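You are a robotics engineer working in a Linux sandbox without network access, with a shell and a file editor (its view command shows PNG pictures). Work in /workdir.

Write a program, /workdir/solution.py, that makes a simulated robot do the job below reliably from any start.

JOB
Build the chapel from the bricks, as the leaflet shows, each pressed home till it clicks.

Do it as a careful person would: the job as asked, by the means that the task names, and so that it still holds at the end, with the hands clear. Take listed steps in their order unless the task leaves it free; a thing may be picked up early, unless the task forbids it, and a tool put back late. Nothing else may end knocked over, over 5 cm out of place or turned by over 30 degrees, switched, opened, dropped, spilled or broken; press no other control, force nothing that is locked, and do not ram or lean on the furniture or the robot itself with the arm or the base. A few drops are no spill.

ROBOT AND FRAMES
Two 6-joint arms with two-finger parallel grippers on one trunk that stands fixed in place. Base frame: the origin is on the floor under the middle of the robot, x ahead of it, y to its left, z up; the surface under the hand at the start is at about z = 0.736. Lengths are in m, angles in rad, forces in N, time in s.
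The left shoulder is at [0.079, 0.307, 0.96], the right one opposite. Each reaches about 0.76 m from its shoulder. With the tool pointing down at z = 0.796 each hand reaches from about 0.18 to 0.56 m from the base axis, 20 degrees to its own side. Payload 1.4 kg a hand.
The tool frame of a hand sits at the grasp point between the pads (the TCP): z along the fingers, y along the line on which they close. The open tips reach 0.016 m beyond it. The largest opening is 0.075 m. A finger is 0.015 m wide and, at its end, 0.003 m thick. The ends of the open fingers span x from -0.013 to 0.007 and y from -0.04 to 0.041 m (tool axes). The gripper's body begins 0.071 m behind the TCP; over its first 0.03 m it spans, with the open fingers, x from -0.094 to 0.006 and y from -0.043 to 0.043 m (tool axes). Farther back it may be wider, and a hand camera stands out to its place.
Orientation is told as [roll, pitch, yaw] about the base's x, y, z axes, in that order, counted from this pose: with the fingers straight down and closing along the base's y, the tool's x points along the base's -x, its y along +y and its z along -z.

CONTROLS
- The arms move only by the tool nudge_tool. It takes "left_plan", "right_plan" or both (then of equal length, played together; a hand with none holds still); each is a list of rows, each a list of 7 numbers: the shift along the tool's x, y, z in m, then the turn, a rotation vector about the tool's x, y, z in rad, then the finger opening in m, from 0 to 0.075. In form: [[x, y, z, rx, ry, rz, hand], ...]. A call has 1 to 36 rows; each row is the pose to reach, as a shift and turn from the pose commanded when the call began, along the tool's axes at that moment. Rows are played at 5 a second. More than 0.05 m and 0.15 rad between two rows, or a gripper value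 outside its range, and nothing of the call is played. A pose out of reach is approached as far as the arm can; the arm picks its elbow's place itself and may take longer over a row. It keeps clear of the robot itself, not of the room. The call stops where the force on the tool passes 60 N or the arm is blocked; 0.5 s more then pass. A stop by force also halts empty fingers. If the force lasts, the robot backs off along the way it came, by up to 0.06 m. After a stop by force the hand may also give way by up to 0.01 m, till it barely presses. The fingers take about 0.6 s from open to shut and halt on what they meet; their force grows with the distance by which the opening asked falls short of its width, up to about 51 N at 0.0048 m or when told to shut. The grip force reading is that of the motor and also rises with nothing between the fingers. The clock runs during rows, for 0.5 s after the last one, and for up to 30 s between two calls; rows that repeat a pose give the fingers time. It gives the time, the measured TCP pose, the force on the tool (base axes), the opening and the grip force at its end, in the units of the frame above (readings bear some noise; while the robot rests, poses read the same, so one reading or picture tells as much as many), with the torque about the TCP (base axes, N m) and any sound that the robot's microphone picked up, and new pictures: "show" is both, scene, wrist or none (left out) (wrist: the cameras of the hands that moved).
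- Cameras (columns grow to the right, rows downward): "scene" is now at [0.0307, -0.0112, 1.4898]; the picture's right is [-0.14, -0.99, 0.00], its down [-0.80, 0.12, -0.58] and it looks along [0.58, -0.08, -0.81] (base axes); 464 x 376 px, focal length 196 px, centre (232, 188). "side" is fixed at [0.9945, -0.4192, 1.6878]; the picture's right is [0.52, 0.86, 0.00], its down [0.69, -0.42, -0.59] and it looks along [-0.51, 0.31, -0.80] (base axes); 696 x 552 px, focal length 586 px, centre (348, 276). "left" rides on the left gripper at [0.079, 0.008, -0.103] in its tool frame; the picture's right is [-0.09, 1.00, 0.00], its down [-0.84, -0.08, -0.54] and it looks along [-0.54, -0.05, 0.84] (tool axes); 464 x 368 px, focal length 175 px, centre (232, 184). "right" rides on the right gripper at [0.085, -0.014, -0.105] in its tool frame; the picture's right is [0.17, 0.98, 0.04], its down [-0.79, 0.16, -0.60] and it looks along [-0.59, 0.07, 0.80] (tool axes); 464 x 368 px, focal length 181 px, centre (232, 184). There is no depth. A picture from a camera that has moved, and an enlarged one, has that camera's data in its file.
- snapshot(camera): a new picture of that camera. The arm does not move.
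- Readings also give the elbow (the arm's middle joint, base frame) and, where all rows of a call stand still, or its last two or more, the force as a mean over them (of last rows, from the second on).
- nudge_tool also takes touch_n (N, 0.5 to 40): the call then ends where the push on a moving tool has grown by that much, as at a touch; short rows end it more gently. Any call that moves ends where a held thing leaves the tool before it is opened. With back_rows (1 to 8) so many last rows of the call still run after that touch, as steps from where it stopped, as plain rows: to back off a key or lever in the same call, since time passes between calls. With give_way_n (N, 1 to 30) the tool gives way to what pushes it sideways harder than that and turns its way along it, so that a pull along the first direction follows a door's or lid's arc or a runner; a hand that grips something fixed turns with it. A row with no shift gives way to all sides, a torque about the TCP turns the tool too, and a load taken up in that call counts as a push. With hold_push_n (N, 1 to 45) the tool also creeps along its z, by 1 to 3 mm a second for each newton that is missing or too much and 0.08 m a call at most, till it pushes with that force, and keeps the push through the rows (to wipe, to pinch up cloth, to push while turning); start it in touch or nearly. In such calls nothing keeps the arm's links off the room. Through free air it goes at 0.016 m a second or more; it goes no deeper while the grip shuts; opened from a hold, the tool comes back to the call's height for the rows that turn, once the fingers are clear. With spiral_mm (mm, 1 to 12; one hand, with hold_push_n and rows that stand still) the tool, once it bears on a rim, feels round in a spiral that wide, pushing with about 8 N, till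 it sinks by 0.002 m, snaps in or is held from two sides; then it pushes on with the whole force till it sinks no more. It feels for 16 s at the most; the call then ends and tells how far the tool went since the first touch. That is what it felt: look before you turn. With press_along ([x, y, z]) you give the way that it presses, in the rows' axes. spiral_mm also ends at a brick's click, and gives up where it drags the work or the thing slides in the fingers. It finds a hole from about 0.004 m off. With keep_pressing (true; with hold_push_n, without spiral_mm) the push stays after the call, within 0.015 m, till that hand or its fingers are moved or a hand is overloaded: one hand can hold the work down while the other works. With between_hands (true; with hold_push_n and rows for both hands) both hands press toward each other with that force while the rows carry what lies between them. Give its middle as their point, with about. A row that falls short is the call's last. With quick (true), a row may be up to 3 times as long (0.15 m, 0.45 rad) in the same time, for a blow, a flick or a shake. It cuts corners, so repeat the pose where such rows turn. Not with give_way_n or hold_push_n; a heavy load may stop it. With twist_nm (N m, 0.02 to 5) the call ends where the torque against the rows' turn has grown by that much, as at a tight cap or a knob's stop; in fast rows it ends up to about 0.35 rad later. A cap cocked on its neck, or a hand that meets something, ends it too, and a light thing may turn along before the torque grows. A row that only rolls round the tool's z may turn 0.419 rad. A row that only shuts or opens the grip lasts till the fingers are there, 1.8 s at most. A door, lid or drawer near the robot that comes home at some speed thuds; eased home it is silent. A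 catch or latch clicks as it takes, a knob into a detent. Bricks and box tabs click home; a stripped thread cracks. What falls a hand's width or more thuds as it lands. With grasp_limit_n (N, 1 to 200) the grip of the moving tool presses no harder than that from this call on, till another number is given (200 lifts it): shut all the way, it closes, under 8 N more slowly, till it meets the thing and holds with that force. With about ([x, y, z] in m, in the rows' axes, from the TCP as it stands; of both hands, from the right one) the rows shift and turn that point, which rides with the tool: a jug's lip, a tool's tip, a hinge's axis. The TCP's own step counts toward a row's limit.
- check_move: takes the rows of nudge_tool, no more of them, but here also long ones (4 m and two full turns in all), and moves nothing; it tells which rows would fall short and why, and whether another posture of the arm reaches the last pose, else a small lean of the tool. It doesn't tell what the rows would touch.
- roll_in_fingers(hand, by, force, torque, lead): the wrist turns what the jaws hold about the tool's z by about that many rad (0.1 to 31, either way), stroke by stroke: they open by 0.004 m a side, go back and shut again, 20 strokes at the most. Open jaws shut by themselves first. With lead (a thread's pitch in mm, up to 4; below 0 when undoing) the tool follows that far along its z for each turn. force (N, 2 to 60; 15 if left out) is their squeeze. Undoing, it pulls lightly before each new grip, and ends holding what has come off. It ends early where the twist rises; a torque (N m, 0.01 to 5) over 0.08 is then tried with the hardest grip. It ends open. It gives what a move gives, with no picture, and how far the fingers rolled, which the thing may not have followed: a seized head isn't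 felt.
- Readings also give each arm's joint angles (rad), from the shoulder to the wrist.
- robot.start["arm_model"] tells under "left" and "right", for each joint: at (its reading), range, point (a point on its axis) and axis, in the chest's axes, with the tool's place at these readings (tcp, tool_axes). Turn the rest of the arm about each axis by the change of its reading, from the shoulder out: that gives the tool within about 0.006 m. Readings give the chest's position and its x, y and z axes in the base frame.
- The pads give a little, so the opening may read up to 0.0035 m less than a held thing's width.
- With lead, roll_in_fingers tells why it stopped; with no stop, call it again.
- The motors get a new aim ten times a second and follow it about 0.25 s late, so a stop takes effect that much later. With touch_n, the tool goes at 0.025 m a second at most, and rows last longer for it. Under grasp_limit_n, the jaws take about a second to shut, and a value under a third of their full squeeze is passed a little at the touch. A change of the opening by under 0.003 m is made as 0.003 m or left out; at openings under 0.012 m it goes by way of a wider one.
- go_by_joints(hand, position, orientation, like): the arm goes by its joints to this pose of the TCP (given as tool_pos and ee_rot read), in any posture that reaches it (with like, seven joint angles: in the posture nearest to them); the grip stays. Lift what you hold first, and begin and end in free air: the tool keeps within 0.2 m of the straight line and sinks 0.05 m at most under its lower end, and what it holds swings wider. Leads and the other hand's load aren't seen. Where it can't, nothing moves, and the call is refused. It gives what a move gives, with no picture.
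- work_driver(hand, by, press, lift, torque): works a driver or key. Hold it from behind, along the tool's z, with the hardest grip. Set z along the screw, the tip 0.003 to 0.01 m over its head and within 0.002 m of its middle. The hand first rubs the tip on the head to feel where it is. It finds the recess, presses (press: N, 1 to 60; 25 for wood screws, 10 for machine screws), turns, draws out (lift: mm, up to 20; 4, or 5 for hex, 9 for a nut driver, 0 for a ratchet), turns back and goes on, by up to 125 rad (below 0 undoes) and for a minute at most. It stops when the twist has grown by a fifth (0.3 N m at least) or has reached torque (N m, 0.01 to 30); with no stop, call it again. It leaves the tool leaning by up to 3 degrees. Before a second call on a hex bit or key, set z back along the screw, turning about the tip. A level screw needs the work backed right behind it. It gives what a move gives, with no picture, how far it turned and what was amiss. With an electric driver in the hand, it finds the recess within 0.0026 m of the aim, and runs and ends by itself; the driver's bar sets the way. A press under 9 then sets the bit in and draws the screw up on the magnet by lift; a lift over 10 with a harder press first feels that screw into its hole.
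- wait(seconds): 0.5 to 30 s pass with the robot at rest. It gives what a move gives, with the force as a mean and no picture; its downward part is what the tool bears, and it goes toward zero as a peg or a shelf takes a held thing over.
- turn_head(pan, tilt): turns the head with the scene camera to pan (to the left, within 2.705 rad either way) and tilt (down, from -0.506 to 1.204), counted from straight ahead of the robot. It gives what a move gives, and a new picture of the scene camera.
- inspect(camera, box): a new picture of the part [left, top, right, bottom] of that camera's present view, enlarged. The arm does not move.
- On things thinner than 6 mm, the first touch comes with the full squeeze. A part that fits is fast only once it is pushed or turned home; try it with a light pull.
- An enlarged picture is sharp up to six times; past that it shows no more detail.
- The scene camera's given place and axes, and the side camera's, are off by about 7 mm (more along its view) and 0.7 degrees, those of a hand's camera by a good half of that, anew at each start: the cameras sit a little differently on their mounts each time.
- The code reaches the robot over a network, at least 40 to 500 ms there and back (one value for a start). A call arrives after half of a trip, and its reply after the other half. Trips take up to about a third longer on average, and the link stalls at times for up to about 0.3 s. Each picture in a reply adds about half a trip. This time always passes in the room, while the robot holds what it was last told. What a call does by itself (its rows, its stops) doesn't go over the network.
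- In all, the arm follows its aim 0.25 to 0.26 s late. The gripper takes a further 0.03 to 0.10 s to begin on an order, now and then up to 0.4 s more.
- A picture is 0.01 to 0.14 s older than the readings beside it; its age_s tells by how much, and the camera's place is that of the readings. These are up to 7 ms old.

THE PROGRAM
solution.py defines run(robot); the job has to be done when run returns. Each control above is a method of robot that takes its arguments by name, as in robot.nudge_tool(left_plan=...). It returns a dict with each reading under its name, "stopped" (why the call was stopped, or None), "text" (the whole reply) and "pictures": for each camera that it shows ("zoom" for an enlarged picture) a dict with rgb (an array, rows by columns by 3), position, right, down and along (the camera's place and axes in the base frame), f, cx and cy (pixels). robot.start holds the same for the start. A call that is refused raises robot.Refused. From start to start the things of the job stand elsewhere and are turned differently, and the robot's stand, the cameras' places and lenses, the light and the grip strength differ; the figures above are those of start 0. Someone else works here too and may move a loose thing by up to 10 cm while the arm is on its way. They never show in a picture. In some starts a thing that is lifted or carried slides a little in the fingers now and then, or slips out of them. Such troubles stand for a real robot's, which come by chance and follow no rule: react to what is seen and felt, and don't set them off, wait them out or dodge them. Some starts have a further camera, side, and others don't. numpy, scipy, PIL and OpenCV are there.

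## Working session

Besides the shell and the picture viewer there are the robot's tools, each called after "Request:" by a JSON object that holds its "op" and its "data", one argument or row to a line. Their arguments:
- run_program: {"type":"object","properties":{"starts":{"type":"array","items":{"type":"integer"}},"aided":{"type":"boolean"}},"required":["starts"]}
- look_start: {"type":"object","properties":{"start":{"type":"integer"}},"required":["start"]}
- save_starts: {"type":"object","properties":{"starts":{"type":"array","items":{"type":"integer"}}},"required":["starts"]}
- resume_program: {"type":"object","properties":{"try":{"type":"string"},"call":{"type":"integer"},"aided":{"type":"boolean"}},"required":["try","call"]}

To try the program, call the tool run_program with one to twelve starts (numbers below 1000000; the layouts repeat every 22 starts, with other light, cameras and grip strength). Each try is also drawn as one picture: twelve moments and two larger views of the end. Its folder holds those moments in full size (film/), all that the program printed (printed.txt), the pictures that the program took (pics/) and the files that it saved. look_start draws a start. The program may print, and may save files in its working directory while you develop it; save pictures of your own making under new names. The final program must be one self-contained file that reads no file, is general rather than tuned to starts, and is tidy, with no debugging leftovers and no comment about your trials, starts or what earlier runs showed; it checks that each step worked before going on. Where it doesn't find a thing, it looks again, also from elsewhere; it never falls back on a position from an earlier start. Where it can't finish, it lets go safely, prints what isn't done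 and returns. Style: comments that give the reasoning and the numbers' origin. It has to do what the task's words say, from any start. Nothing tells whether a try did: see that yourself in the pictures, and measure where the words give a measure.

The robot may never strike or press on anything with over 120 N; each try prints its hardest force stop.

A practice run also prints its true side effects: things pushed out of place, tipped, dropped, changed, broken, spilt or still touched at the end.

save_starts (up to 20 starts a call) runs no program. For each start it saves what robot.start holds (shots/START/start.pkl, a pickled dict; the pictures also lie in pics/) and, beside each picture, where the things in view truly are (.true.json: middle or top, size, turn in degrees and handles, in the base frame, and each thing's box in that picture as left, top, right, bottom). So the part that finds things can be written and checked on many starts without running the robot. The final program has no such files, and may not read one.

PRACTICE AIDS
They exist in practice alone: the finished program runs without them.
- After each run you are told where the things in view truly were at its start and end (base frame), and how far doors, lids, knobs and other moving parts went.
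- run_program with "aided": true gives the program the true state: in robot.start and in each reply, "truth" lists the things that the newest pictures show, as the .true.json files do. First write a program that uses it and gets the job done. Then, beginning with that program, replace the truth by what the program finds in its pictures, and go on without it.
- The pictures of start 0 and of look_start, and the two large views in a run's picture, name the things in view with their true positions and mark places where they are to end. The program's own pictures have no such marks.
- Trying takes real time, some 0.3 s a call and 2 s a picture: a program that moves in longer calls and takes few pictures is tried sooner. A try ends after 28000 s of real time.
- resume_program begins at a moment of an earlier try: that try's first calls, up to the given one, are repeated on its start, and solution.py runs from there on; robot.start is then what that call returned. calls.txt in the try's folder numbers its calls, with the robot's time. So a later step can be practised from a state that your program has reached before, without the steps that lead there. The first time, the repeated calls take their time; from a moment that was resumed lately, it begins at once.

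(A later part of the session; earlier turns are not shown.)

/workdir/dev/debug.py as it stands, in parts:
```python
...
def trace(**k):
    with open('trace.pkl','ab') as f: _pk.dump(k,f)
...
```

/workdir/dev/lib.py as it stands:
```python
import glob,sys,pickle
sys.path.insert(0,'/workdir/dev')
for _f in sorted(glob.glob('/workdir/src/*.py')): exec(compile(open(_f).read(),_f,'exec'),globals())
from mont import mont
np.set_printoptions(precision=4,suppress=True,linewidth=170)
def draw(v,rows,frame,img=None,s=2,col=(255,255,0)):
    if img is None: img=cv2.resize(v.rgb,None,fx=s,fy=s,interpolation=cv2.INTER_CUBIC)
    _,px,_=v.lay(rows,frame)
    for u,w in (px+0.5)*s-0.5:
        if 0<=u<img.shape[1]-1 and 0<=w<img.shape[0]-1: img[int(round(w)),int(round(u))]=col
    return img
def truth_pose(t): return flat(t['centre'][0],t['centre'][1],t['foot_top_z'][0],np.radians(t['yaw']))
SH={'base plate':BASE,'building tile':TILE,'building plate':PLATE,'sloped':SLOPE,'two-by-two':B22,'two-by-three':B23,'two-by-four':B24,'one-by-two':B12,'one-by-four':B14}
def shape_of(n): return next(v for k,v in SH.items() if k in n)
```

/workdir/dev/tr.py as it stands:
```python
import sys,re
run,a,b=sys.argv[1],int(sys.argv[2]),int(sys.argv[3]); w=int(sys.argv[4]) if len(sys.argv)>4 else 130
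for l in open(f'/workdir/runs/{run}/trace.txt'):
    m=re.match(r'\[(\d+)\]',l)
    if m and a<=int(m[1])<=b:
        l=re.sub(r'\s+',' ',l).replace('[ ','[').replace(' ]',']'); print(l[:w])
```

Request:
{"op": "run_program", "data": {
  "starts": [5,11,16,17,29,36],
  "aided": true
}}

```text
start 5: the program ran to its end; ended at 1347 s after 940 calls; force stops 0; side effects: none; picture: runs/028_start5/film.png
truly, at the start (base frame, m): green base plate middle [0.462, -0.058, 0.753], turned 164.0 degrees; beige two-by-two building tile middle [0.455, 0.034, 0.751], turned -145.0 degrees; brown two-by-two brick middle [0.341, -0.004, 0.759], turned -136.0 degrees; grey two-by-three brick middle [0.536, 0.115, 0.759], turned 81.0 degrees; grey two-by-three brick middle [0.369, 0.111, 0.759], turned 58.0 degrees; blue two-by-three brick middle [0.44, 0.32, 0.759], turned -65.0 degrees; brown two-by-two brick middle [0.679, -0.088, 0.759], turned -72.0 degrees; purple two-by-three brick middle [0.585, -0.125, 0.759], turned -157.0 degrees; white two-by-four brick middle [0.49, -0.451, 0.759], turned 180.0 degrees; white two-by-four brick middle [0.343, 0.396, 0.759], turned -169.0 degrees; red two-by-three sloped brick middle [0.344, -0.175, 0.759], turned -10.0 degrees; white two-by-two brick middle [0.683, -0.196, 0.759], turned -74.0 degrees; red two-by-three sloped brick middle [0.492, 0.189, 0.759], turned -165.0 degrees; light blue two-by-two brick middle [0.539, -0.202, 0.759], turned -153.0 degrees; red two-by-two building plate middle [0.453, -0.214, 0.753], turned 48.0 degrees; yellow one-by-two brick middle [0.711, 0.412, 0.759], turned 48.0 degrees
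truly, at the end (base frame, m): green base plate middle [0.35, -0.02, 0.753], turned 90.0 degrees; beige two-by-two building tile middle [0.334, -0.02, 0.757], turned -90.0 degrees; brown two-by-two brick middle [0.366, -0.02, 0.766], turned -90.0 degrees; grey two-by-three brick middle [0.366, -0.06, 0.766], turned 90.0 degrees; grey two-by-three brick middle [0.366, 0.02, 0.766], turned 90.0 degrees; blue two-by-three brick middle [0.366, 0.02, 0.785], turned -90.0 degrees; brown two-by-two brick middle [0.366, -0.02, 0.785], turned 0.0 degrees; purple two-by-three brick middle [0.366, -0.06, 0.785], turned -90.0 degrees; white two-by-four brick middle [0.366, -0.052, 0.804], turned -90.0 degrees; white two-by-four brick middle [0.366, 0.012, 0.804], turned 90.0 degrees; red two-by-three sloped brick middle [0.366, 0.02, 0.823], turned 90.0 degrees; white two-by-two brick middle [0.366, -0.02, 0.823], turned 0.0 degrees; red two-by-three sloped brick middle [0.366, -0.06, 0.823], turned -90.0 degrees; light blue two-by-two brick middle [0.366, -0.02, 0.842], turned -90.0 degrees; red two-by-two building plate middle [0.366, -0.02, 0.855], turned 90.0 degrees; yellow one-by-two brick middle [0.358, -0.02, 0.926], turned -91.0 degrees

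start 11: the program ran to its end; ended at 1851 s after 1148 calls; force stops 0; side effects: none; picture: runs/028_start11/film.png
truly, at the start (base frame, m): green base plate middle [0.624, -0.023, 0.755], turned 116.0 degrees; beige two-by-two building tile middle [0.415, -0.253, 0.753], turned 74.0 degrees; brown two-by-two brick middle [0.439, -0.376, 0.761], turned -164.0 degrees; grey two-by-three brick middle [0.562, -0.529, 0.761], turned -79.0 degrees; grey two-by-three brick middle [0.308, 0.152, 0.761], turned 107.0 degrees; blue two-by-three brick middle [0.598, -0.263, 0.761], turned 83.0 degrees; brown two-by-two brick middle [0.775, 0.197, 0.761], turned 44.0 degrees; purple two-by-three brick middle [0.791, 0.293, 0.761], turned -162.0 degrees; white two-by-four brick middle [0.448, -0.134, 0.761], turned -137.0 degrees; white two-by-four brick middle [0.402, -0.003, 0.761], turned -158.0 degrees; red two-by-three sloped brick middle [0.688, -0.44, 0.761], turned -95.0 degrees; white two-by-two brick middle [0.582, -0.358, 0.761], turned 173.0 degrees; red two-by-three sloped brick middle [0.382, 0.172, 0.761], turned -170.0 degrees; light blue two-by-two brick middle [0.475, -0.23, 0.761], turned 8.0 degrees; red two-by-two building plate middle [0.68, -0.191, 0.755], turned -24.0 degrees; yellow one-by-two brick middle [0.487, 0.317, 0.761], turned 24.0 degrees
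truly, at the end (base frame, m): green base plate middle [0.335, -0.014, 0.755], turned 119.0 degrees; beige two-by-two building tile middle [0.321, -0.022, 0.759], turned -151.0 degrees; brown two-by-two brick middle [0.349, -0.006, 0.768], turned -151.0 degrees; grey two-by-three brick middle [0.369, -0.041, 0.768], turned 119.0 degrees; grey two-by-three brick middle [0.329, 0.028, 0.768], turned 119.0 degrees; blue two-by-three brick middle [0.329, 0.028, 0.787], turned -61.0 degrees; brown two-by-two brick middle [0.349, -0.006, 0.787], turned 29.0 degrees; purple two-by-three brick middle [0.369, -0.041, 0.787], turned 119.0 degrees; white two-by-four brick middle [0.333, 0.021, 0.806], turned -61.0 degrees; white two-by-four brick middle [0.365, -0.034, 0.806], turned 119.0 degrees; red two-by-three sloped brick middle [0.369, -0.041, 0.826], turned -61.0 degrees; white two-by-two brick middle [0.349, -0.006, 0.825], turned -151.0 degrees; red two-by-three sloped brick middle [0.33, 0.028, 0.826], turned 119.0 degrees; light blue two-by-two brick middle [0.349, -0.006, 0.845], turned 29.0 degrees; red two-by-two building plate middle [0.349, -0.006, 0.857], turned 29.0 degrees; yellow one-by-two brick middle [0.342, -0.011, 0.928], turned -62.0 degrees

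start 16: the program ran to its end; ended at 1603 s after 942 calls; force stops 1, the hardest at 60 N; side effects: none; picture: runs/028_start16/film.png
truly, at the start (base frame, m): green base plate middle [0.344, -0.069, 0.75], turned -118.0 degrees; beige two-by-two building tile middle [0.411, -0.429, 0.748], turned 11.0 degrees; brown two-by-two brick middle [0.343, -0.379, 0.756], turned -3.0 degrees; grey two-by-three brick middle [0.522, -0.183, 0.756], turned -160.0 degrees; grey two-by-three brick middle [0.447, 0.12, 0.756], turned -123.0 degrees; blue two-by-three brick middle [0.476, 0.006, 0.756], turned -95.0 degrees; brown two-by-two brick middle [0.792, 0.353, 0.756], turned -149.0 degrees; purple two-by-three brick middle [0.548, -0.095, 0.756], turned -122.0 degrees; white two-by-four brick middle [0.335, 0.089, 0.756], turned -108.0 degrees; white two-by-four brick middle [0.661, 0.046, 0.756], turned -76.0 degrees; red two-by-three sloped brick middle [0.552, 0.088, 0.756], turned 83.0 degrees; white two-by-two brick middle [0.506, -0.283, 0.756], turned -140.0 degrees; red two-by-three sloped brick middle [0.564, 0.01, 0.756], turned 86.0 degrees; light blue two-by-two brick middle [0.476, -0.13, 0.756], turned 152.0 degrees; red two-by-two building plate middle [0.438, -0.183, 0.75], turned 68.0 degrees; yellow one-by-two brick middle [0.603, -0.045, 0.756], turned 126.0 degrees
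truly, at the end (base frame, m): green base plate middle [0.342, -0.032, 0.75], turned -89.0 degrees; beige two-by-two building tile middle [0.326, -0.032, 0.754], turned 91.0 degrees; brown two-by-two brick middle [0.358, -0.032, 0.763], turned 91.0 degrees; grey two-by-three brick middle [0.359, -0.072, 0.763], turned -89.0 degrees; grey two-by-three brick middle [0.358, 0.008, 0.763], turned 91.0 degrees; blue two-by-three brick middle [0.358, 0.008, 0.782], turned -89.0 degrees; purple two-by-three brick middle [0.359, -0.072, 0.782], turned -89.0 degrees; white two-by-four brick middle [0.358, 0.0, 0.801], turned -89.0 degrees; white two-by-four brick middle [0.359, -0.064, 0.801], turned 91.0 degrees; red two-by-three sloped brick middle [0.359, -0.072, 0.82], turned -89.0 degrees; white two-by-two brick middle [0.359, -0.032, 0.82], turned -89.0 degrees; red two-by-three sloped brick middle [0.358, 0.008, 0.821], turned 91.0 degrees; light blue two-by-two brick middle [0.359, -0.032, 0.84], turned 91.0 degrees; red two-by-two building plate middle [0.359, -0.032, 0.852], turned 91.0 degrees; yellow one-by-two brick middle [0.351, -0.031, 0.885], turned -89.0 degrees; yellow one-by-two brick middle [0.351, -0.032, 0.865], turned 91.0 degrees

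start 17: the program ran to its end; ended at 1847 s after 1050 calls; force stops 0; side effects: none; picture: runs/028_start17/film.png
truly, at the start (base frame, m): green base plate middle [0.442, -0.087, 0.746], turned -100.0 degrees; beige two-by-two building tile middle [0.605, -0.353, 0.744], turned 68.0 degrees; brown two-by-two brick middle [0.619, -0.525, 0.752], turned 11.0 degrees; grey two-by-three brick middle [0.534, -0.259, 0.752], turned -66.0 degrees; grey two-by-three brick middle [0.602, -0.019, 0.752], turned -51.0 degrees; blue two-by-three brick middle [0.297, -0.467, 0.752], turned 175.0 degrees; brown two-by-two brick middle [0.42, 0.192, 0.752], turned 4.0 degrees; purple two-by-three brick middle [0.668, 0.222, 0.752], turned 75.0 degrees; white two-by-four brick middle [0.523, 0.034, 0.752], turned -157.0 degrees; white two-by-four brick middle [0.394, 0.314, 0.752], turned -149.0 degrees; red two-by-three sloped brick middle [0.423, -0.221, 0.752], turned -89.0 degrees; white two-by-two brick middle [0.64, -0.152, 0.752], turned 1.0 degrees; red two-by-three sloped brick middle [0.364, -0.223, 0.752], turned -84.0 degrees; light blue two-by-two brick middle [0.691, 0.016, 0.752], turned -108.0 degrees; red two-by-two building plate middle [0.421, -0.413, 0.746], turned -132.0 degrees; yellow one-by-two brick middle [0.44, 0.13, 0.752], turned 171.0 degrees
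truly, at the end (base frame, m): green base plate middle [0.248, -0.005, 0.746], turned -99.0 degrees; beige two-by-two building tile middle [0.232, -0.003, 0.75], turned 171.0 degrees; brown two-by-two brick middle [0.264, -0.008, 0.778], turned 81.0 degrees; grey two-by-three brick middle [0.258, -0.047, 0.759], turned 81.0 degrees; grey two-by-three brick middle [0.27, 0.032, 0.759], turned 81.0 degrees; blue two-by-three brick middle [0.27, 0.032, 0.778], turned 81.0 degrees; brown two-by-two brick middle [0.264, -0.008, 0.759], turned -99.0 degrees; purple two-by-three brick middle [0.258, -0.047, 0.778], turned 81.0 degrees; white two-by-four brick middle [0.269, 0.024, 0.797], turned -99.0 degrees; white two-by-four brick middle [0.259, -0.039, 0.797], turned 81.0 degrees; red two-by-three sloped brick middle [0.258, -0.047, 0.816], turned -99.0 degrees; white two-by-two brick middle [0.264, -0.008, 0.816], turned 81.0 degrees; red two-by-three sloped brick middle [0.27, 0.032, 0.816], turned 81.0 degrees; light blue two-by-two brick middle [0.395, -0.078, 0.752], turned -18.0 degrees; red two-by-two building plate middle [0.347, -0.111, 0.746], turned -33.0 degrees; yellow one-by-two brick middle [0.44, 0.13, 0.752], turned 171.0 degrees
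Looking again: the white 2x2 brick is not where it was seen
Looking again: the left arm stopped short: None
Looking again: the left arm stopped short: None
Looking again: the left arm stopped short: None
Looking again: the red 2x3 sloped brick slipped out of the right hand
Looking again: the light blue 2x2 brick is not where it was seen
Looking again: the red 2x2 plate does not go onto its studs
Looking again: the red 2x2 plate slipped out of the right hand
Looking again: the green base plate slipped out of the right hand
Looking again: the green base plate slipped out of the right hand
Looking again: the green base plate slipped out of the right hand
Stopped: the green base plate slipped out of the right hand

start 29: the program ran to its end; ended at 2062 s after 1399 calls; force stops 0; side effects: none; picture: runs/028_start29/film.png
truly, at the start (base frame, m): green base plate middle [0.498, 0.095, 0.754], turned 74.0 degrees; beige two-by-two building tile middle [0.607, 0.054, 0.752], turned 153.0 degrees; brown two-by-two brick middle [0.304, 0.082, 0.761], turned 84.0 degrees; grey two-by-three brick middle [0.283, -0.264, 0.761], turned -45.0 degrees; grey two-by-three brick middle [0.575, -0.072, 0.761], turned 58.0 degrees; blue two-by-three brick middle [0.574, -0.168, 0.761], turned 22.0 degrees; brown two-by-two brick middle [0.62, 0.343, 0.761], turned -22.0 degrees; purple two-by-three brick middle [0.25, 0.469, 0.761], turned 156.0 degrees; white two-by-four brick middle [0.368, 0.494, 0.761], turned -111.0 degrees; white two-by-four brick middle [0.707, 0.304, 0.761], turned -154.0 degrees; red two-by-three sloped brick middle [0.501, 0.249, 0.761], turned 59.0 degrees; white two-by-two brick middle [0.563, 0.418, 0.761], turned 45.0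 degrees; red two-by-three sloped brick middle [0.582, -0.267, 0.761], turned 98.0 degrees; light blue two-by-two brick middle [0.467, -0.116, 0.761], turned 148.0 degrees; red two-by-two building plate middle [0.44, -0.053, 0.754], turned 55.0 degrees; yellow one-by-two brick middle [0.384, 0.164, 0.761], turned 113.0 degrees
truly, at the end (base frame, m): green base plate middle [0.329, -0.025, 0.754], turned 90.0 degrees; beige two-by-two building tile middle [0.313, -0.025, 0.759], turned 90.0 degrees; brown two-by-two brick middle [0.345, -0.025, 0.767], turned 90.0 degrees; grey two-by-three brick middle [0.345, -0.065, 0.767], turned 90.0 degrees; blue two-by-three brick middle [0.345, 0.015, 0.787], turned 90.0 degrees; brown two-by-two brick middle [0.345, -0.025, 0.786], turned -90.0 degrees; purple two-by-three brick middle [0.345, -0.065, 0.786], turned 90.0 degrees; white two-by-four brick middle [0.345, -0.057, 0.806], turned 90.0 degrees; white two-by-four brick middle [0.345, 0.007, 0.806], turned 90.0 degrees; red two-by-three sloped brick middle [0.345, 0.015, 0.825], turned 90.0 degrees; white two-by-two brick middle [0.345, -0.025, 0.825], turned -90.0 degrees; red two-by-three sloped brick middle [0.345, -0.065, 0.825], turned -90.0 degrees; light blue two-by-two brick middle [0.345, -0.025, 0.844], turned 90.0 degrees; red two-by-two building plate middle [0.345, -0.025, 0.857], turned 0.0 degrees; yellow one-by-two brick middle [0.337, -0.025, 0.87], turned 90.0 degrees; yellow one-by-two brick middle [0.265, 0.032, 0.757], turned 95.0 degrees
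Looking again: the red 2x3 sloped brick slipped out of the left hand
Looking again: the yellow 1x2 brick slipped out of the right hand
Looking again: the yellow 1x2 brick does not go onto its studs
Looking again: the yellow 1x2 brick does not go onto its studs
Looking again: the yellow 1x2 brick slipped out of the left hand
Looking again: no yellow 1x2 brick is in sight
Looking again: no yellow 1x2 brick is in sight
Looking again: no yellow 1x2 brick is in sight
Looking again: no yellow 1x2 brick is in sight
Looking again: no yellow 1x2 brick is in sight
Looking again: no yellow 1x2 brick is in sight
Stopped: no yellow 1x2 brick is in sight

start 36: the program ran to its end; ended at 1442 s after 851 calls; force stops 0; side effects: none; picture: runs/028_start36/film.png
truly, at the start (base frame, m): green base plate middle [0.293, -0.137, 0.749], turned 148.0 degrees; beige two-by-two building tile middle [0.273, -0.232, 0.747], turned -152.0 degrees; brown two-by-two brick middle [0.593, 0.238, 0.756], turned 59.0 degrees; grey two-by-three brick middle [0.395, -0.217, 0.756], turned 139.0 degrees; grey two-by-three brick middle [0.324, -0.004, 0.756], turned -124.0 degrees; blue two-by-three brick middle [0.668, 0.314, 0.756], turned 44.0 degrees; brown two-by-two brick middle [0.334, 0.144, 0.756], turned 34.0 degrees; purple two-by-three brick middle [0.517, -0.14, 0.756], turned 164.0 degrees; white two-by-four brick middle [0.434, -0.097, 0.756], turned 12.0 degrees; white two-by-four brick middle [0.645, 0.119, 0.756], turned -18.0 degrees; red two-by-three sloped brick middle [0.479, -0.444, 0.756], turned 57.0 degrees; white two-by-two brick middle [0.548, -0.331, 0.756], turned 122.0 degrees; red two-by-three sloped brick middle [0.597, -0.11,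 0.756], turned -61.0 degrees; light blue two-by-two brick middle [0.427, -0.019, 0.756], turned 147.0 degrees; red two-by-two building plate middle [0.59, -0.26, 0.749], turned 113.0 degrees; yellow one-by-two brick middle [0.501, 0.084, 0.756], turned -29.0 degrees
truly, at the end (base frame, m): green base plate middle [0.346, 0.005, 0.749], turned 91.0 degrees; beige two-by-two building tile middle [0.33, 0.004, 0.754], turned 1.0 degrees; brown two-by-two brick middle [0.362, 0.005, 0.781], turned 1.0 degrees; grey two-by-three brick middle [0.361, 0.045, 0.762], turned -89.0 degrees; grey two-by-three brick middle [0.363, -0.035, 0.762], turned -89.0 degrees; blue two-by-three brick middle [0.361, 0.045, 0.781], turned -89.0 degrees; brown two-by-two brick middle [0.362, 0.005, 0.762], turned 2.0 degrees; purple two-by-three brick middle [0.363, -0.035, 0.781], turned -89.0 degrees; white two-by-four brick middle [0.361, 0.037, 0.801], turned 91.0 degrees; white two-by-four brick middle [0.363, -0.027, 0.801], turned -89.0 degrees; red two-by-three sloped brick middle [0.363, -0.035, 0.82], turned -89.0 degrees; white two-by-two brick middle [0.362, 0.005, 0.82], turned -179.0 degrees; red two-by-three sloped brick middle [0.361, 0.045, 0.82], turned 91.0 degrees; light blue two-by-two brick middle [0.362, 0.005, 0.839], turned -179.0 degrees; red two-by-two building plate middle [0.362, 0.005, 0.852], turned -179.0 degrees; yellow one-by-two brick middle [0.354, 0.005, 0.865], turned -89.0 degrees
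```

```bash
cd /workdir && cat > dev/steps.py <<'E'
import sys,re,glob
for run in sorted(glob.glob(f'/workdir/runs/{sys.argv[1]}_start*'),key=lambda r:int(r.split('start')[1])):
    out=[];p=0;f=0;top=0;x=''
    for l in open(run+'/trace.txt'):
        w=l.split()
        if len(w)<2: continue
        if w[1]=='peck': p+=1
        if w[1]=='press': f=w[2]
        if w[1]=='top': top=w[2]
        if 'pop' in l and 'heard' in l: x+='P'
        if w[1]=='MISHAP': x+='!'+w[0].strip('[]')
        if w[1]=='BUILT': out.append(f'{w[2]}:{p}/{f}'+(f't{top}' if top else '')+('U' if w[-1] not in('0','False') else '')+x); p=f=top=0;x=''
    print(run.split('start')[1],'|',' '.join(out),x)
E
python3 dev/steps.py 028; grep -h heard runs/028*/trace.txt | cut -d' ' -f2- | sort | uniq -c; grep -h TEXT runs/028*/trace.txt | cut -c1-260 | head -12
```

```text
5 | 1:7/34 2:6/44 3:2/44 4:2/34t20P 5:12/24 6:13/52t52U 7:5/44 8:5/24 9:5/52 10:4/15 11:4/44 12:3/44 13:7/15 14:10/15 15:2/15 16:3/52 17:5/34 18:2/15 
11 | 1:2/15 2:2/52 3:5/44 4:2/52t52U 5:10/52t20 6:4/24 7:8/44 8:5/34 9:6/34 10:7/52t8 11:8/52t52U 12:4/52t52U 13:14/52t20 14:11/15 15:5/15 16:7/15 17:3/52t52U 18:3/15 
16 | 1:4/24 2:4/15 3:14/24 4:11/24 5:7/15 6:3/15 7:7/44 8:6/24 9:5/24 10:7/15 11:5/34 12:4/24 13:12/15 14:1/52t52U 15:13/15 16:4/15 17:10/15 18:7/34P 
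17 | 1:4/15!040!059!061!063 2:4/34 3:3/15 4:7/15 5:5/15 6:8/15 7:2/15 8:5/24 9:2/24 10:5/15 11:4/15 12:3/52!205 P!232!324!324!328!331!334
29 | 1:1/24 2:7/34 3:5/24 4:5/15 5:1/52 6:4/15 7:5/34 8:1/44 9:3/24 10:1/15 11:4/15!187 12:11/34 13:7/15 14:9/15 15:22/15t8!253P !368!457!483!484!485!486!487!488!489
36 | 1:6/15 2:5/15 3:3/15 4:11/24 5:8/15 6:7/15 7:8/15 8:10/15 9:4/34 10:4/15 11:2/15 12:3/15 13:9/15 14:1/24 15:4/15 16:7/15 17:7/15 18:11/15 
     95     heard 'click'
      1     heard 'click, click'
      2     heard 'pop'
      1     heard 'pop, click'
      1     heard 'pop, pop'
      2     heard 'thud'
[271]     TEXT nudge_tool stopped in row 3 (right hand): the force on the tool passed its limit at 60 N (the readings are from after the stop); the commanded pose is now the measured one
[059]     TEXT nudge_tool left hand out of reach, approached as far as the arm can: row 7 (row 7: the arm would meet the robot's body; short by 0.007 m and 0.017 rad)
[061]     TEXT nudge_tool left hand out of reach, approached as far as the arm can: row 7 (row 7: the arm would meet the robot's body; short by 0.005 m and 0.0 rad)
[063]     TEXT nudge_tool left hand out of reach, approached as far as the arm can: row 8 (row 8: the arm would meet the robot's body; short by 0.006 m and 0.0 rad)
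[205]     TEXT nudge_tool stopped in row 6 (right hand): the held thing left the tool; the commanded pose is now the measured one
[324]     TEXT nudge_tool stopped in row 7 (right hand): the held thing left the tool; the commanded pose is now the measured one
[187]     TEXT nudge_tool stopped in row 6 (left hand): the held thing left the tool; the commanded pose is now the measured one
[253]     TEXT nudge_tool stopped in row 7 (right hand): the held thing left the tool; the commanded pose is now the measured one
[483]     TEXT nudge_tool stopped in row 8 (left hand): the held thing left the tool; the commanded pose is now the measured one
```

```bash
cd /workdir && python3 dev/tr.py 028_start17 38 41 110; echo; python3 dev/tr.py 028_start17 57 66 110|grep -v TEXT; echo; python3 dev/tr.py 028_start17 203 208 110; echo;  python3 dev/tr.py 028_start17 222 262 150
```

```text
[038] clutter 0.00 
[038] sight white 2x4 brick 0.90 [0.3 0.3 2.3 -0.5 -0.2 -0.2] 
[039] take right white 2x2 brick [653.99 -148.54] lean 33.00 t 190.70 
[039] sight white 2x2 brick 0.43 [16. -10.8 22.8 0.3 -2.1 -7.4] 
[040] MISHAP the white 2x2 brick is not where it was seen 
[040] survey 20 of 20 plate [347.7 -2.1 740. 0. 0. -89.4] head 30.92 
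[041] take right white 2x2 brick [706.1 -196.07] lean 40.00 t 259.60 
[041] sight white 2x2 brick 0.89 [1.9 -2.1 0.7 -0.4 -0.5 -0.4] 

[057] clutter 0.00 
[057] sight yellow 1x2 brick 0.93 [1.1 -2.6 0.9 -0.1 -0.7 0.2] 
[058] take left yellow 1x4 brick [246.97 -179.14] lean 14.82 t 360.10 
[058] crept 0.89 
[058] sight yellow 1x4 brick 0.91 [-4. 0.1 6.5 0.2 -0.1 -0.7] 
[059] MISHAP the left arm stopped short: None 
[059] survey 20 of 20 plate [347.7 -2.1 740. 0. 0. -89.4] head 30.92 
[060] take left yellow 1x4 brick [246.96 -179.13] lean 14.82 t 381.00 
[060] sight yellow 1x4 brick 0.93 [-3.2 -1.4 4.6 -0.3 0.8 0.1] 
[061] MISHAP the left arm stopped short: None 
[061] survey 20 of 20 plate [347.7 -2.1 740. 0. 0. -89.4] head 30.92 
[062] take left yellow 1x4 brick [246.95 -179.12] lean 14.82 t 414.50 
[062] sight yellow 1x4 brick 0.91 [-2.1 -0.3 4.3 0. 0.1 0.1] 
[063] MISHAP the left arm stopped short: None 
[063] survey 20 of 20 plate [347.7 -2.1 740. 0. 0. -89.4] head 30.92 
[064] take right beige 2x2 tile [619.51 -349.64] lean 14.82 t 303.40 
[064] sight beige 2x2 tile 0.94 [-2.7 -2.5 -1. -0.4 0.7 -0.1] 
[065] sight beige 2x2 tile 0.94 [4.1 0.6 -0.8 -0.5 0.7 0.4] 
[066] miss 2.35 -4.71 8.61 
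[066] sight beige 2x2 tile 0.95 [-0.2 -0.3 -0.1 -0.5 1. -0.2] 

[203] sight red 2x3 sloped brick 0.94 [0.1 -0.5 0.2 0.1 -0.1 -0.2] 
[204] miss 1.13 -0.07 6.43 
[204] width 30.70 [-0.7 -1. 0.4 0.2 -0. 0.1] 
[204] held 0.94 [-0.2 0.2 -0.8 -0. -0.4 0.1] 
[205] TEXT nudge_tool stopped in row 6 (right hand): the held thing left the tool; the commanded pose is now t
[205] trouble the red 2x3 sloped brick slipped out of the right hand 
[205] MISHAP the red 2x3 sloped brick slipped out of the right hand 
[205] survey 9 of 9 plate [352. -1.7 740. -0. -0. -90.8] head 30.92 
[206] take right red 2x3 sloped brick [374.35 -244.67] lean 14.82 t 1153.00 
[206] sight red 2x3 sloped brick 0.94 [3.6 4.1 -2.6 0.3 -0.5 0.2] 
[207] sight red 2x3 sloped brick 0.94 [-1. 0.2 1.1 -0. -0.1 -0.3] 
[208] miss 0.89 0.84 3.69 
[208] width 30.70 [1.1 -0.5 1. 0.2 -0. 0.4] 
[208] held 0.93 [-0.3 0.1 -1.1 -0. -0.4 0.1] 

[222] miss 3.90 0.97 4.77 
[222] sight light blue 2x2 brick 0.93 [0.1 0. 0.3 -0.2 -0.6 -0.] 
[223] miss 2.75 1.84 6.33 
[223] width 30.70 [-1.5 -1.2 0.8 0.5 0.6 -1.6] 
[223] held 0.92 [-0.8 -0.1 0.6 0.1 -0.1 -0.1] 
[225] hover [-11.3 6.9 27.9 0.6 -1. -1.5] q 0.87 0.81 moved [-0. -2.4 -0.3] tilt [-0.11 0.48] 
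[226] peck 0 123456 [-8.59 8.25 4.63 0.36 -0.59 -1.65] [-8.59 8.21 4.6] q 0.87 0.86 moved [2.7 -1.2 0.2] 
[227] trouble the chapel is not where it was seen 
[229] opened 46.30 
[230] heard 'pop, pop' 
[230] opened 45.50 
[231] sight light blue 2x2 brick 0.12 [2.5 3.2 2.2 0.2 -0.3 -8.9] 
[232] MISHAP the light blue 2x2 brick is not where it was seen 
[232] survey 7 of 7 plate [288.2 55. 740. 0. 0. -89.1] head 30.92 
[233] take left yellow 1x2 brick [360.02 164.82] lean 14.82 t 1313.30 
[233] sight yellow 1x2 brick 0.93 [0.1 -0.5 -2.7 0.2 -0. -0.] 
[234] sight yellow 1x2 brick 0.94 [-0.3 0.7 0.7 0.9 0.3 -0.7] 
[235] miss 8.88 5.02 -0.71 
[235] sight yellow 1x2 brick 0.93 [0.3 0.5 0.1 0.8 -0. 0.7] 
[236] miss 3.05 0.99 4.70 
[236] sight yellow 1x2 brick 0.92 [-0.2 -0.1 0.1 0.7 0. 0.1] 
[237] miss 2.23 0.40 5.18 
[237] width 31.10 [-2.2 -0.1 0.7 -0. -0.3 -1.5] 
[237] held 0.92 [-0.5 -0.3 0.4 0.3 0.6 -0.3] 
[238] set down yellow 1x2 brick [380. 220.] 
[239] clutter 0.00 
[239] sight yellow 1x2 brick 0.93 [2.8 -1.1 0.1 0.7 -0. 0.6] 
[240] take right red 2x2 plate [436.53 -409.83] lean 14.82 t 1223.40 
[240] sight red 2x2 plate 0.93 [-1.4 -1.3 -1.6 -0.1 0.6 0.2] 
[241] sight red 2x2 plate 0.94 [1.5 0.9 -0. -0.4 1.6 0.] 
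[242] miss 1.44 -0.76 6.75 
[242] width 30.70 [0.9 0.5 -0.2 0.1 0. 0.] 
[242] held 0.89 [0.1 0.2 0.3 0.1 -0.1 -0.3] 
[244] hover [1.8 -1.7 29.8 -0.1 0. 0.6] q 0.92 0.87 moved [0.5 -1.4 -0.1] tilt [0.12 0.25] 
[244] heard 'click' 
[245] peck 0 123456 [10.32 10.7 -15.23 2.47 -1.98 0.03] [10.32 10.7 -15.23] q 0.89 0.80 moved [0.4 -0.1 0.1] 
[246] hover [1.9 -0.7 34.7 -0. -0.2 0.2] q 0.92 0.87 moved [-1. 0.3 -0.3] tilt [0.14 -0.05] 
[247] peck 1 123456 [8.55 11.43 -15.67 2.78 -1.83 -0.3] [8.55 11.43 -15.67] q 0.89 0.80 moved [1.7 -0.6 0.4] 
[248] hover [0.9 -0.1 35.9 -0.1 0.2 -0.] q 0.92 0.87 moved [-0.8 0.1 -0.2] tilt [0.17 0.03] 
[249] peck 2 123456 [9.08 9.07 -16.37 2.38 -2.27 0.24] [9.08 9.07 -16.37] q 0.88 0.85 moved [1.3 0.4 -0.] 
[250] hover [2.1 -1.5 36.4 -0.3 -0. 0.3] q 0.92 0.86 moved [-1.6 0. -0.2] tilt [0.09 -0.03] 
[251] peck 3 123456 [8.19 11.11 -16.22 2.54 -1.92 -0.35] [8.19 11.11 -16.22] q 0.87 0.80 moved [1.6 -0.7 0.5] 
[252] hover [0.8 -0.2 36.1 -0.2 -0. -0.2] q 0.90 0.87 moved [-1.1 -0.1 -0.2] tilt [0.15 0.01] 
[253] peck 4 123456 [9.86 10.85 -16.23 2.71 -2.03 -0.17] [9.86 10.85 -16.23] q 0.86 0.79 moved [0.9 0.3 0.1] 
[254] hover [1.7 -1.4 38.3 -0.4 0.1 0.1] q 0.90 0.86 moved [-1.1 0.1 -0.3] tilt [0.12 -0.02] 
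[255] peck 5 123456 [10.44 12.18 -16.37 2.94 -1.91 -0.09] [10.44 12.18 -16.37] q 0.86 0.80 moved [1.6 -0.3 0.3] 
[256] hover [2.8 0.6 34.4 0.5 -0.3 0.1] q 0.88 0.87 moved [-2. 0.7 -0.3] tilt [0.18 0.02] 
[257] peck 6 123456 [8.84 10.46 -16.45 2.65 -1.88 -0.21] [8.84 10.46 -16.45] q 0.87 0.79 moved [1.2 -0.2 0.2] 
[258] hover [1.3 -1.2 35.8 -0.1 -0. 0.] q 0.89 0.86 moved [-1.5 0.7 -0.3] tilt [0.2 -0.02] 
[259] peck 7 123456 [8.69 10.82 -16.32 2.58 -1.94 -0.21] [8.69 10.82 -16.32] q 0.86 0.79 moved [2. -0.7 0.3] 
[260] hover [0.4 -1.8 37.2 -0.4 0.1 -0.] q 0.89 0.86 moved [-1.1 0.1 -0.2] tilt [0.14 -0.05] 
[261] peck 8 123456 [9.6 12.29 -16.38 2.81 -1.86 -0.01] [9.6 12.29 -16.38] q 0.86 0.80 moved [0.8 0. 0.2] 
[262] hover [1.9 0.4 34.9 0.2 0. 0.3] q 0.89 0.87 moved [-1.3 0.3 -0.3] tilt [0.18 0.05] 
```

```bash
cd /workdir && python3 dev/show.py 1.0 028_start17:225,226,227,228,229,231
```

```text
(no output)
```

View /workdir/tmp/a.png

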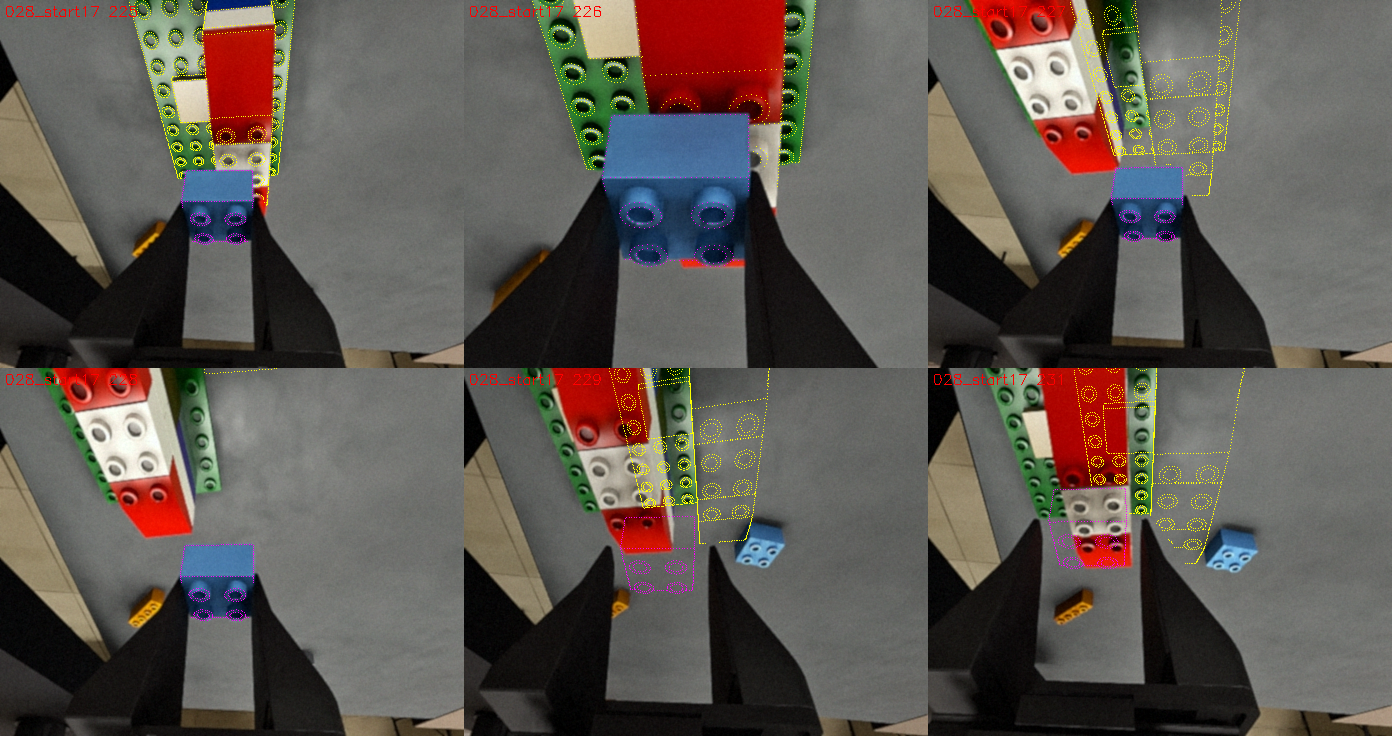

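```bash
cd /workdir && python3 dev/tr.py 028_start29 250 258 130; echo ...; python3 dev/tr.py 028_start29 282 322 130
```

```text
[250] lift test [0.5 -0.2 0.4 0. 0.1 -0.] q 0.91 0.90 moved [0.5 -0.2 -0.] 
[250] BUILT 14 red 2x2 plate t 1049.50 due 0 
[250] take right yellow 1x2 brick [437.57 -198.68] lean 14.82 t 1049.50 
[250] sight yellow 1x2 brick 0.97 [-0.3 -0. -1.9 0.1 0. 1.4] 
[251] sight yellow 1x2 brick 0.94 [0.3 0.8 0.6 -0.3 -0.2 -0.2] 
[252] miss 0.64 2.21 4.50 
[252] width 14.60 [-1.6 -2.2 0.5 0.3 0.5 0.9] 
[252] held 0.93 [0.6 0. -0.7 -0.1 -0.6 -0.1] 
[253] TEXT nudge_tool stopped in row 7 (right hand): the held thing left the tool; the commanded pose is now the measured one 
[253] trouble the yellow 1x2 brick slipped out of the right hand 
[253] MISHAP the yellow 1x2 brick slipped out of the right hand 
[253] survey 5 of 6 plate [342.9 -29.4 740. -0. -0. -90.6] head -12.60 
[254] take left yellow 1x2 brick [396.35 161.68] lean 14.82 t 861.60 
[254] sight yellow 1x2 brick 0.90 [-2.3 3.6 -3.3 0.3 -0.1 -0.8] 
[255] sight yellow 1x2 brick 0.91 [2.8 -1.1 1.7 -0.1 -1. 0.7] 
[256] miss 5.39 -2.57 -0.85 
[256] sight yellow 1x2 brick 0.90 [-0.3 -0.1 -0.1 0. 0.1 0.] 
[257] miss 3.80 -0.16 5.81 
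[257] sight yellow 1x2 brick 0.89 [-0.4 -0.1 -0.2 0.2 0.2 -0.] 
[258] miss 3.41 -0.14 6.62 
[258] sight yellow 1x2 brick 0.90 [0. -0. 0.4 0.1 0.3 -0.1] 
...
[282] peck 17 234 [-1.79 0.44 3.42 -0.9 -0.14 -0.39] [-0.6 0.39 4.48] q 0.86 0.90 moved [-1.8 2.1 -0.4] 
[283] peck 18 1234 [-2.06 4.59 3.37 -0.46 -0.82 -1.16] [-0.88 4.51 4.43] q 0.85 0.90 moved [2.1 -2.2 0.4] 
[284] peck 19 1234 [-1.11 1.93 3.36 -0.69 -0.66 -1.] [0.13 1.86 4.47] q 0.84 0.89 moved [-0.1 -0. 0.] 
[285] peck 20 12346 [-2.83 2.2 3.51 -0.51 -0.62 0.05] [-1.62 2.15 4.6] q 0.83 0.89 moved [0.1 0.1 -0.] 
[286] peck 21 1234 [-0.81 0.44 3.43 -1.07 -0.04 0.1] [0.42 0.4 4.51] q 0.83 0.90 moved [0.1 -0. 0.] 
[286] heard 'click' 
[287] press 15 [-1.31 -0.39 -0.88 -1.82 0.65 -0.1] [-0.05 -0.42 0.21] 0.24 q 0.81 0.90 moved [0.5 0.9 0.2] [0.9, -1.9, 19.7] 0 
[287] heard 'pop' 
[288] relaxed [-1.64 -0.28 0.26 -3.35 1.91 -0.37] [-0.31 -0.29 1.35] q 0.86 0.90 moved [-0.1 -0. 0.3] 
[289] lift test [-1. -1.5 0.5 0.2 -0.2 0.1] q 0.86 0.87 moved [-1. -1.5 0.1] 
[289] sight yellow 1x2 brick 0.94 [3.4 1.7 0.2 -2.6 1.4 0.2] 
[290] sight yellow 1x2 brick 0.91 [0.2 -0.1 -0.4 -2.1 1.5 -0.8] 
[291] miss 3.75 -9.41 -0.23 
[291] sight yellow 1x2 brick 0.91 [0.5 -0.5 0.9 -1.8 1.3 -0.3] 
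[292] miss 1.49 -4.37 4.06 
[292] sight yellow 1x2 brick 0.92 [-0.4 0.1 -1. -2.5 1.3 0.2] 
[293] miss 2.29 -1.90 6.39 
[293] sight yellow 1x2 brick 0.92 [0.1 0.1 0.3 -2.3 1.4 -0.] 
[294] miss 1.19 -2.26 4.96 
[294] sight yellow 1x2 brick 0.92 [-1.5 -0.1 -1.6 -3.2 1. 0.9] 
[295] miss 1.58 -0.81 8.00 
[295] heard 'click' 
[295] top 8 [0.0, -1.2, 16.0] 0 [-0.99 3.03 22.05] 
[296] BUILT 15 yellow 1x2 brick t 1237.60 due 0 
[296] take left yellow 1x2 brick [563.26 161.26] lean 14.82 t 1237.60 
[296] sight yellow 1x2 brick 0.93 [0. 0.8 -2.3 -0.6 0.3 -0.9] 
[297] sight yellow 1x2 brick 0.92 [0.5 -0.3 -0. -0.3 0.3 0.1] 
[298] miss 1.95 -1.21 6.42 
[298] width 14.60 [-1.6 1.4 0.3 0.1 0.6 -1.5] 
[298] held 0.93 [0.4 0. 0.4 0. -0.3 -0.] 
[300] hover [-0.3 7.4 29. -0.8 -0.4 -1.6] q 0.83 0.81 moved [1.1 3. -0.1] tilt [-0.15 0.13] 
[301] peck 0 123456 [3.33 8.81 4.13 0.09 -0.79 -1.62] [3.85 8.77 4.6] q 0.81 0.90 moved [3.5 -0.5 0.3] 
[302] hover [8.1 8.8 20.7 -0.2 -0.8 -1.6] q 0.85 0.84 moved [-1.7 0.6 -0.1] tilt [-0.18 -0.04] 
[303] peck 1 123456 [5.25 8.99 3.99 -0.08 -0.8 -1.51] [5.93 8.94 4.6] q 0.81 0.90 moved [1.7 -0.6 0.1] 
[303] crept 1.04 
[304] hover [6.1 7.7 20.7 -0.3 -0.9 -1.9] q 0.84 0.83 moved [-2. -0.2 0.] tilt [-0.28 -0.07] 
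[305] peck 2 123456 [5.65 7.57 4.01 -0.12 -0.52 -1.28] [6.32 7.52 4.6] q 0.80 0.90 moved [1.6 0.1 0.] 
[306] hover [5.5 7.1 22.7 -0.1 -0.9 -1.5] q 0.83 0.83 moved [-1.4 0.7 -0.1] tilt [-0.18 0.03] 
[307] peck 3 123456 [4.71 9.26 4. 0.14 -0.89 -1.66] [5.37 9.2 4.6] q 0.81 0.90 moved [1.9 -0.8 0.1] 
[308] hover [5.4 9.4 23. -0.2 -0.8 -1.9] q 0.83 0.84 moved [-1.4 -0.4 0.1] tilt [-0.18 -0.01] 
[309] peck 4 123456 [5.87 8.22 4.06 -0.01 -0.97 -1.12] [6.46 8.18 4.6] q 0.81 0.90 moved [1.6 0.4 -0.1] 
[310] hover [8.5 7.6 22.5 -0.5 -0.8 -1.7] q 0.85 0.83 moved [-2.1 1.1 -0.1] tilt [-0.14 0.06] 
[311] peck 5 123456 [4.63 10.05 4.01 -0.18 -0.52 -1.51] [5.3 10. 4.6] q 0.81 0.90 moved [1.8 -1.1 0.1] 
[312] hover [5.6 9.6 19.7 -0.1 -1. -2.2] q 0.85 0.84 moved [-0.7 -0. 0.1] tilt [-0.08 0.] 
[313] peck 6 123456 [6.14 8.96 4. 0.07 -0.91 -1.31] [6.81 8.91 4.6] q 0.80 0.90 moved [1. 0.1 -0.1] 
[314] hover [7. 8.5 22.5 -0.2 -1. -1.8] q 0.82 0.84 moved [-1.7 0.3 -0.] tilt [-0.2 0.05] 
[315] peck 7 123456 [4.91 8.73 3.56 -0.04 -0.51 -1.5] [6.07 8.64 4.6] q 0.79 0.90 moved [1.7 -0.5 0.1] 
[316] hover [7.8 10.5 21.6 -0.2 -0.7 -1.9] q 0.83 0.84 moved [-1.3 -0.1 0.] tilt [-0.11 0.03] 
[317] peck 8 123456 [5.4 7.34 3.94 -0.06 -0.78 -1.38] [6.14 7.29 4.6] q 0.79 0.89 moved [1.5 0.4 -0.1] 
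[318] peck 9 12346 [2.25 11.65 3.79 -0.18 -0.47 -1.35] [3.07 11.59 4.53] q 0.82 0.90 moved [-0.3 -0.1 -0.] 
[319] hover [6.3 10.1 21.4 0. -1. -1.5] q 0.83 0.84 moved [-1.6 0.3 -0.] tilt [-0.1 0.05] 
[320] peck 10 123456 [4.72 8.85 3.7 0.19 -0.8 -1.53] [5.72 8.76 4.6] q 0.80 0.90 moved [1.8 -0.5 0.] 
[321] hover [7.4 9.6 20.9 -0.2 -0.7 -2.] q 0.82 0.84 moved [-1.9 0.1 0.1] tilt [-0.13 -0.03] 
[322] peck 11 123456 [5.39 7.83 3.69 -0.22 -0.64 -1.34] [6.41 7.75 4.6] q 0.78 0.90 moved [1.7 -0.2 -0.] 
```

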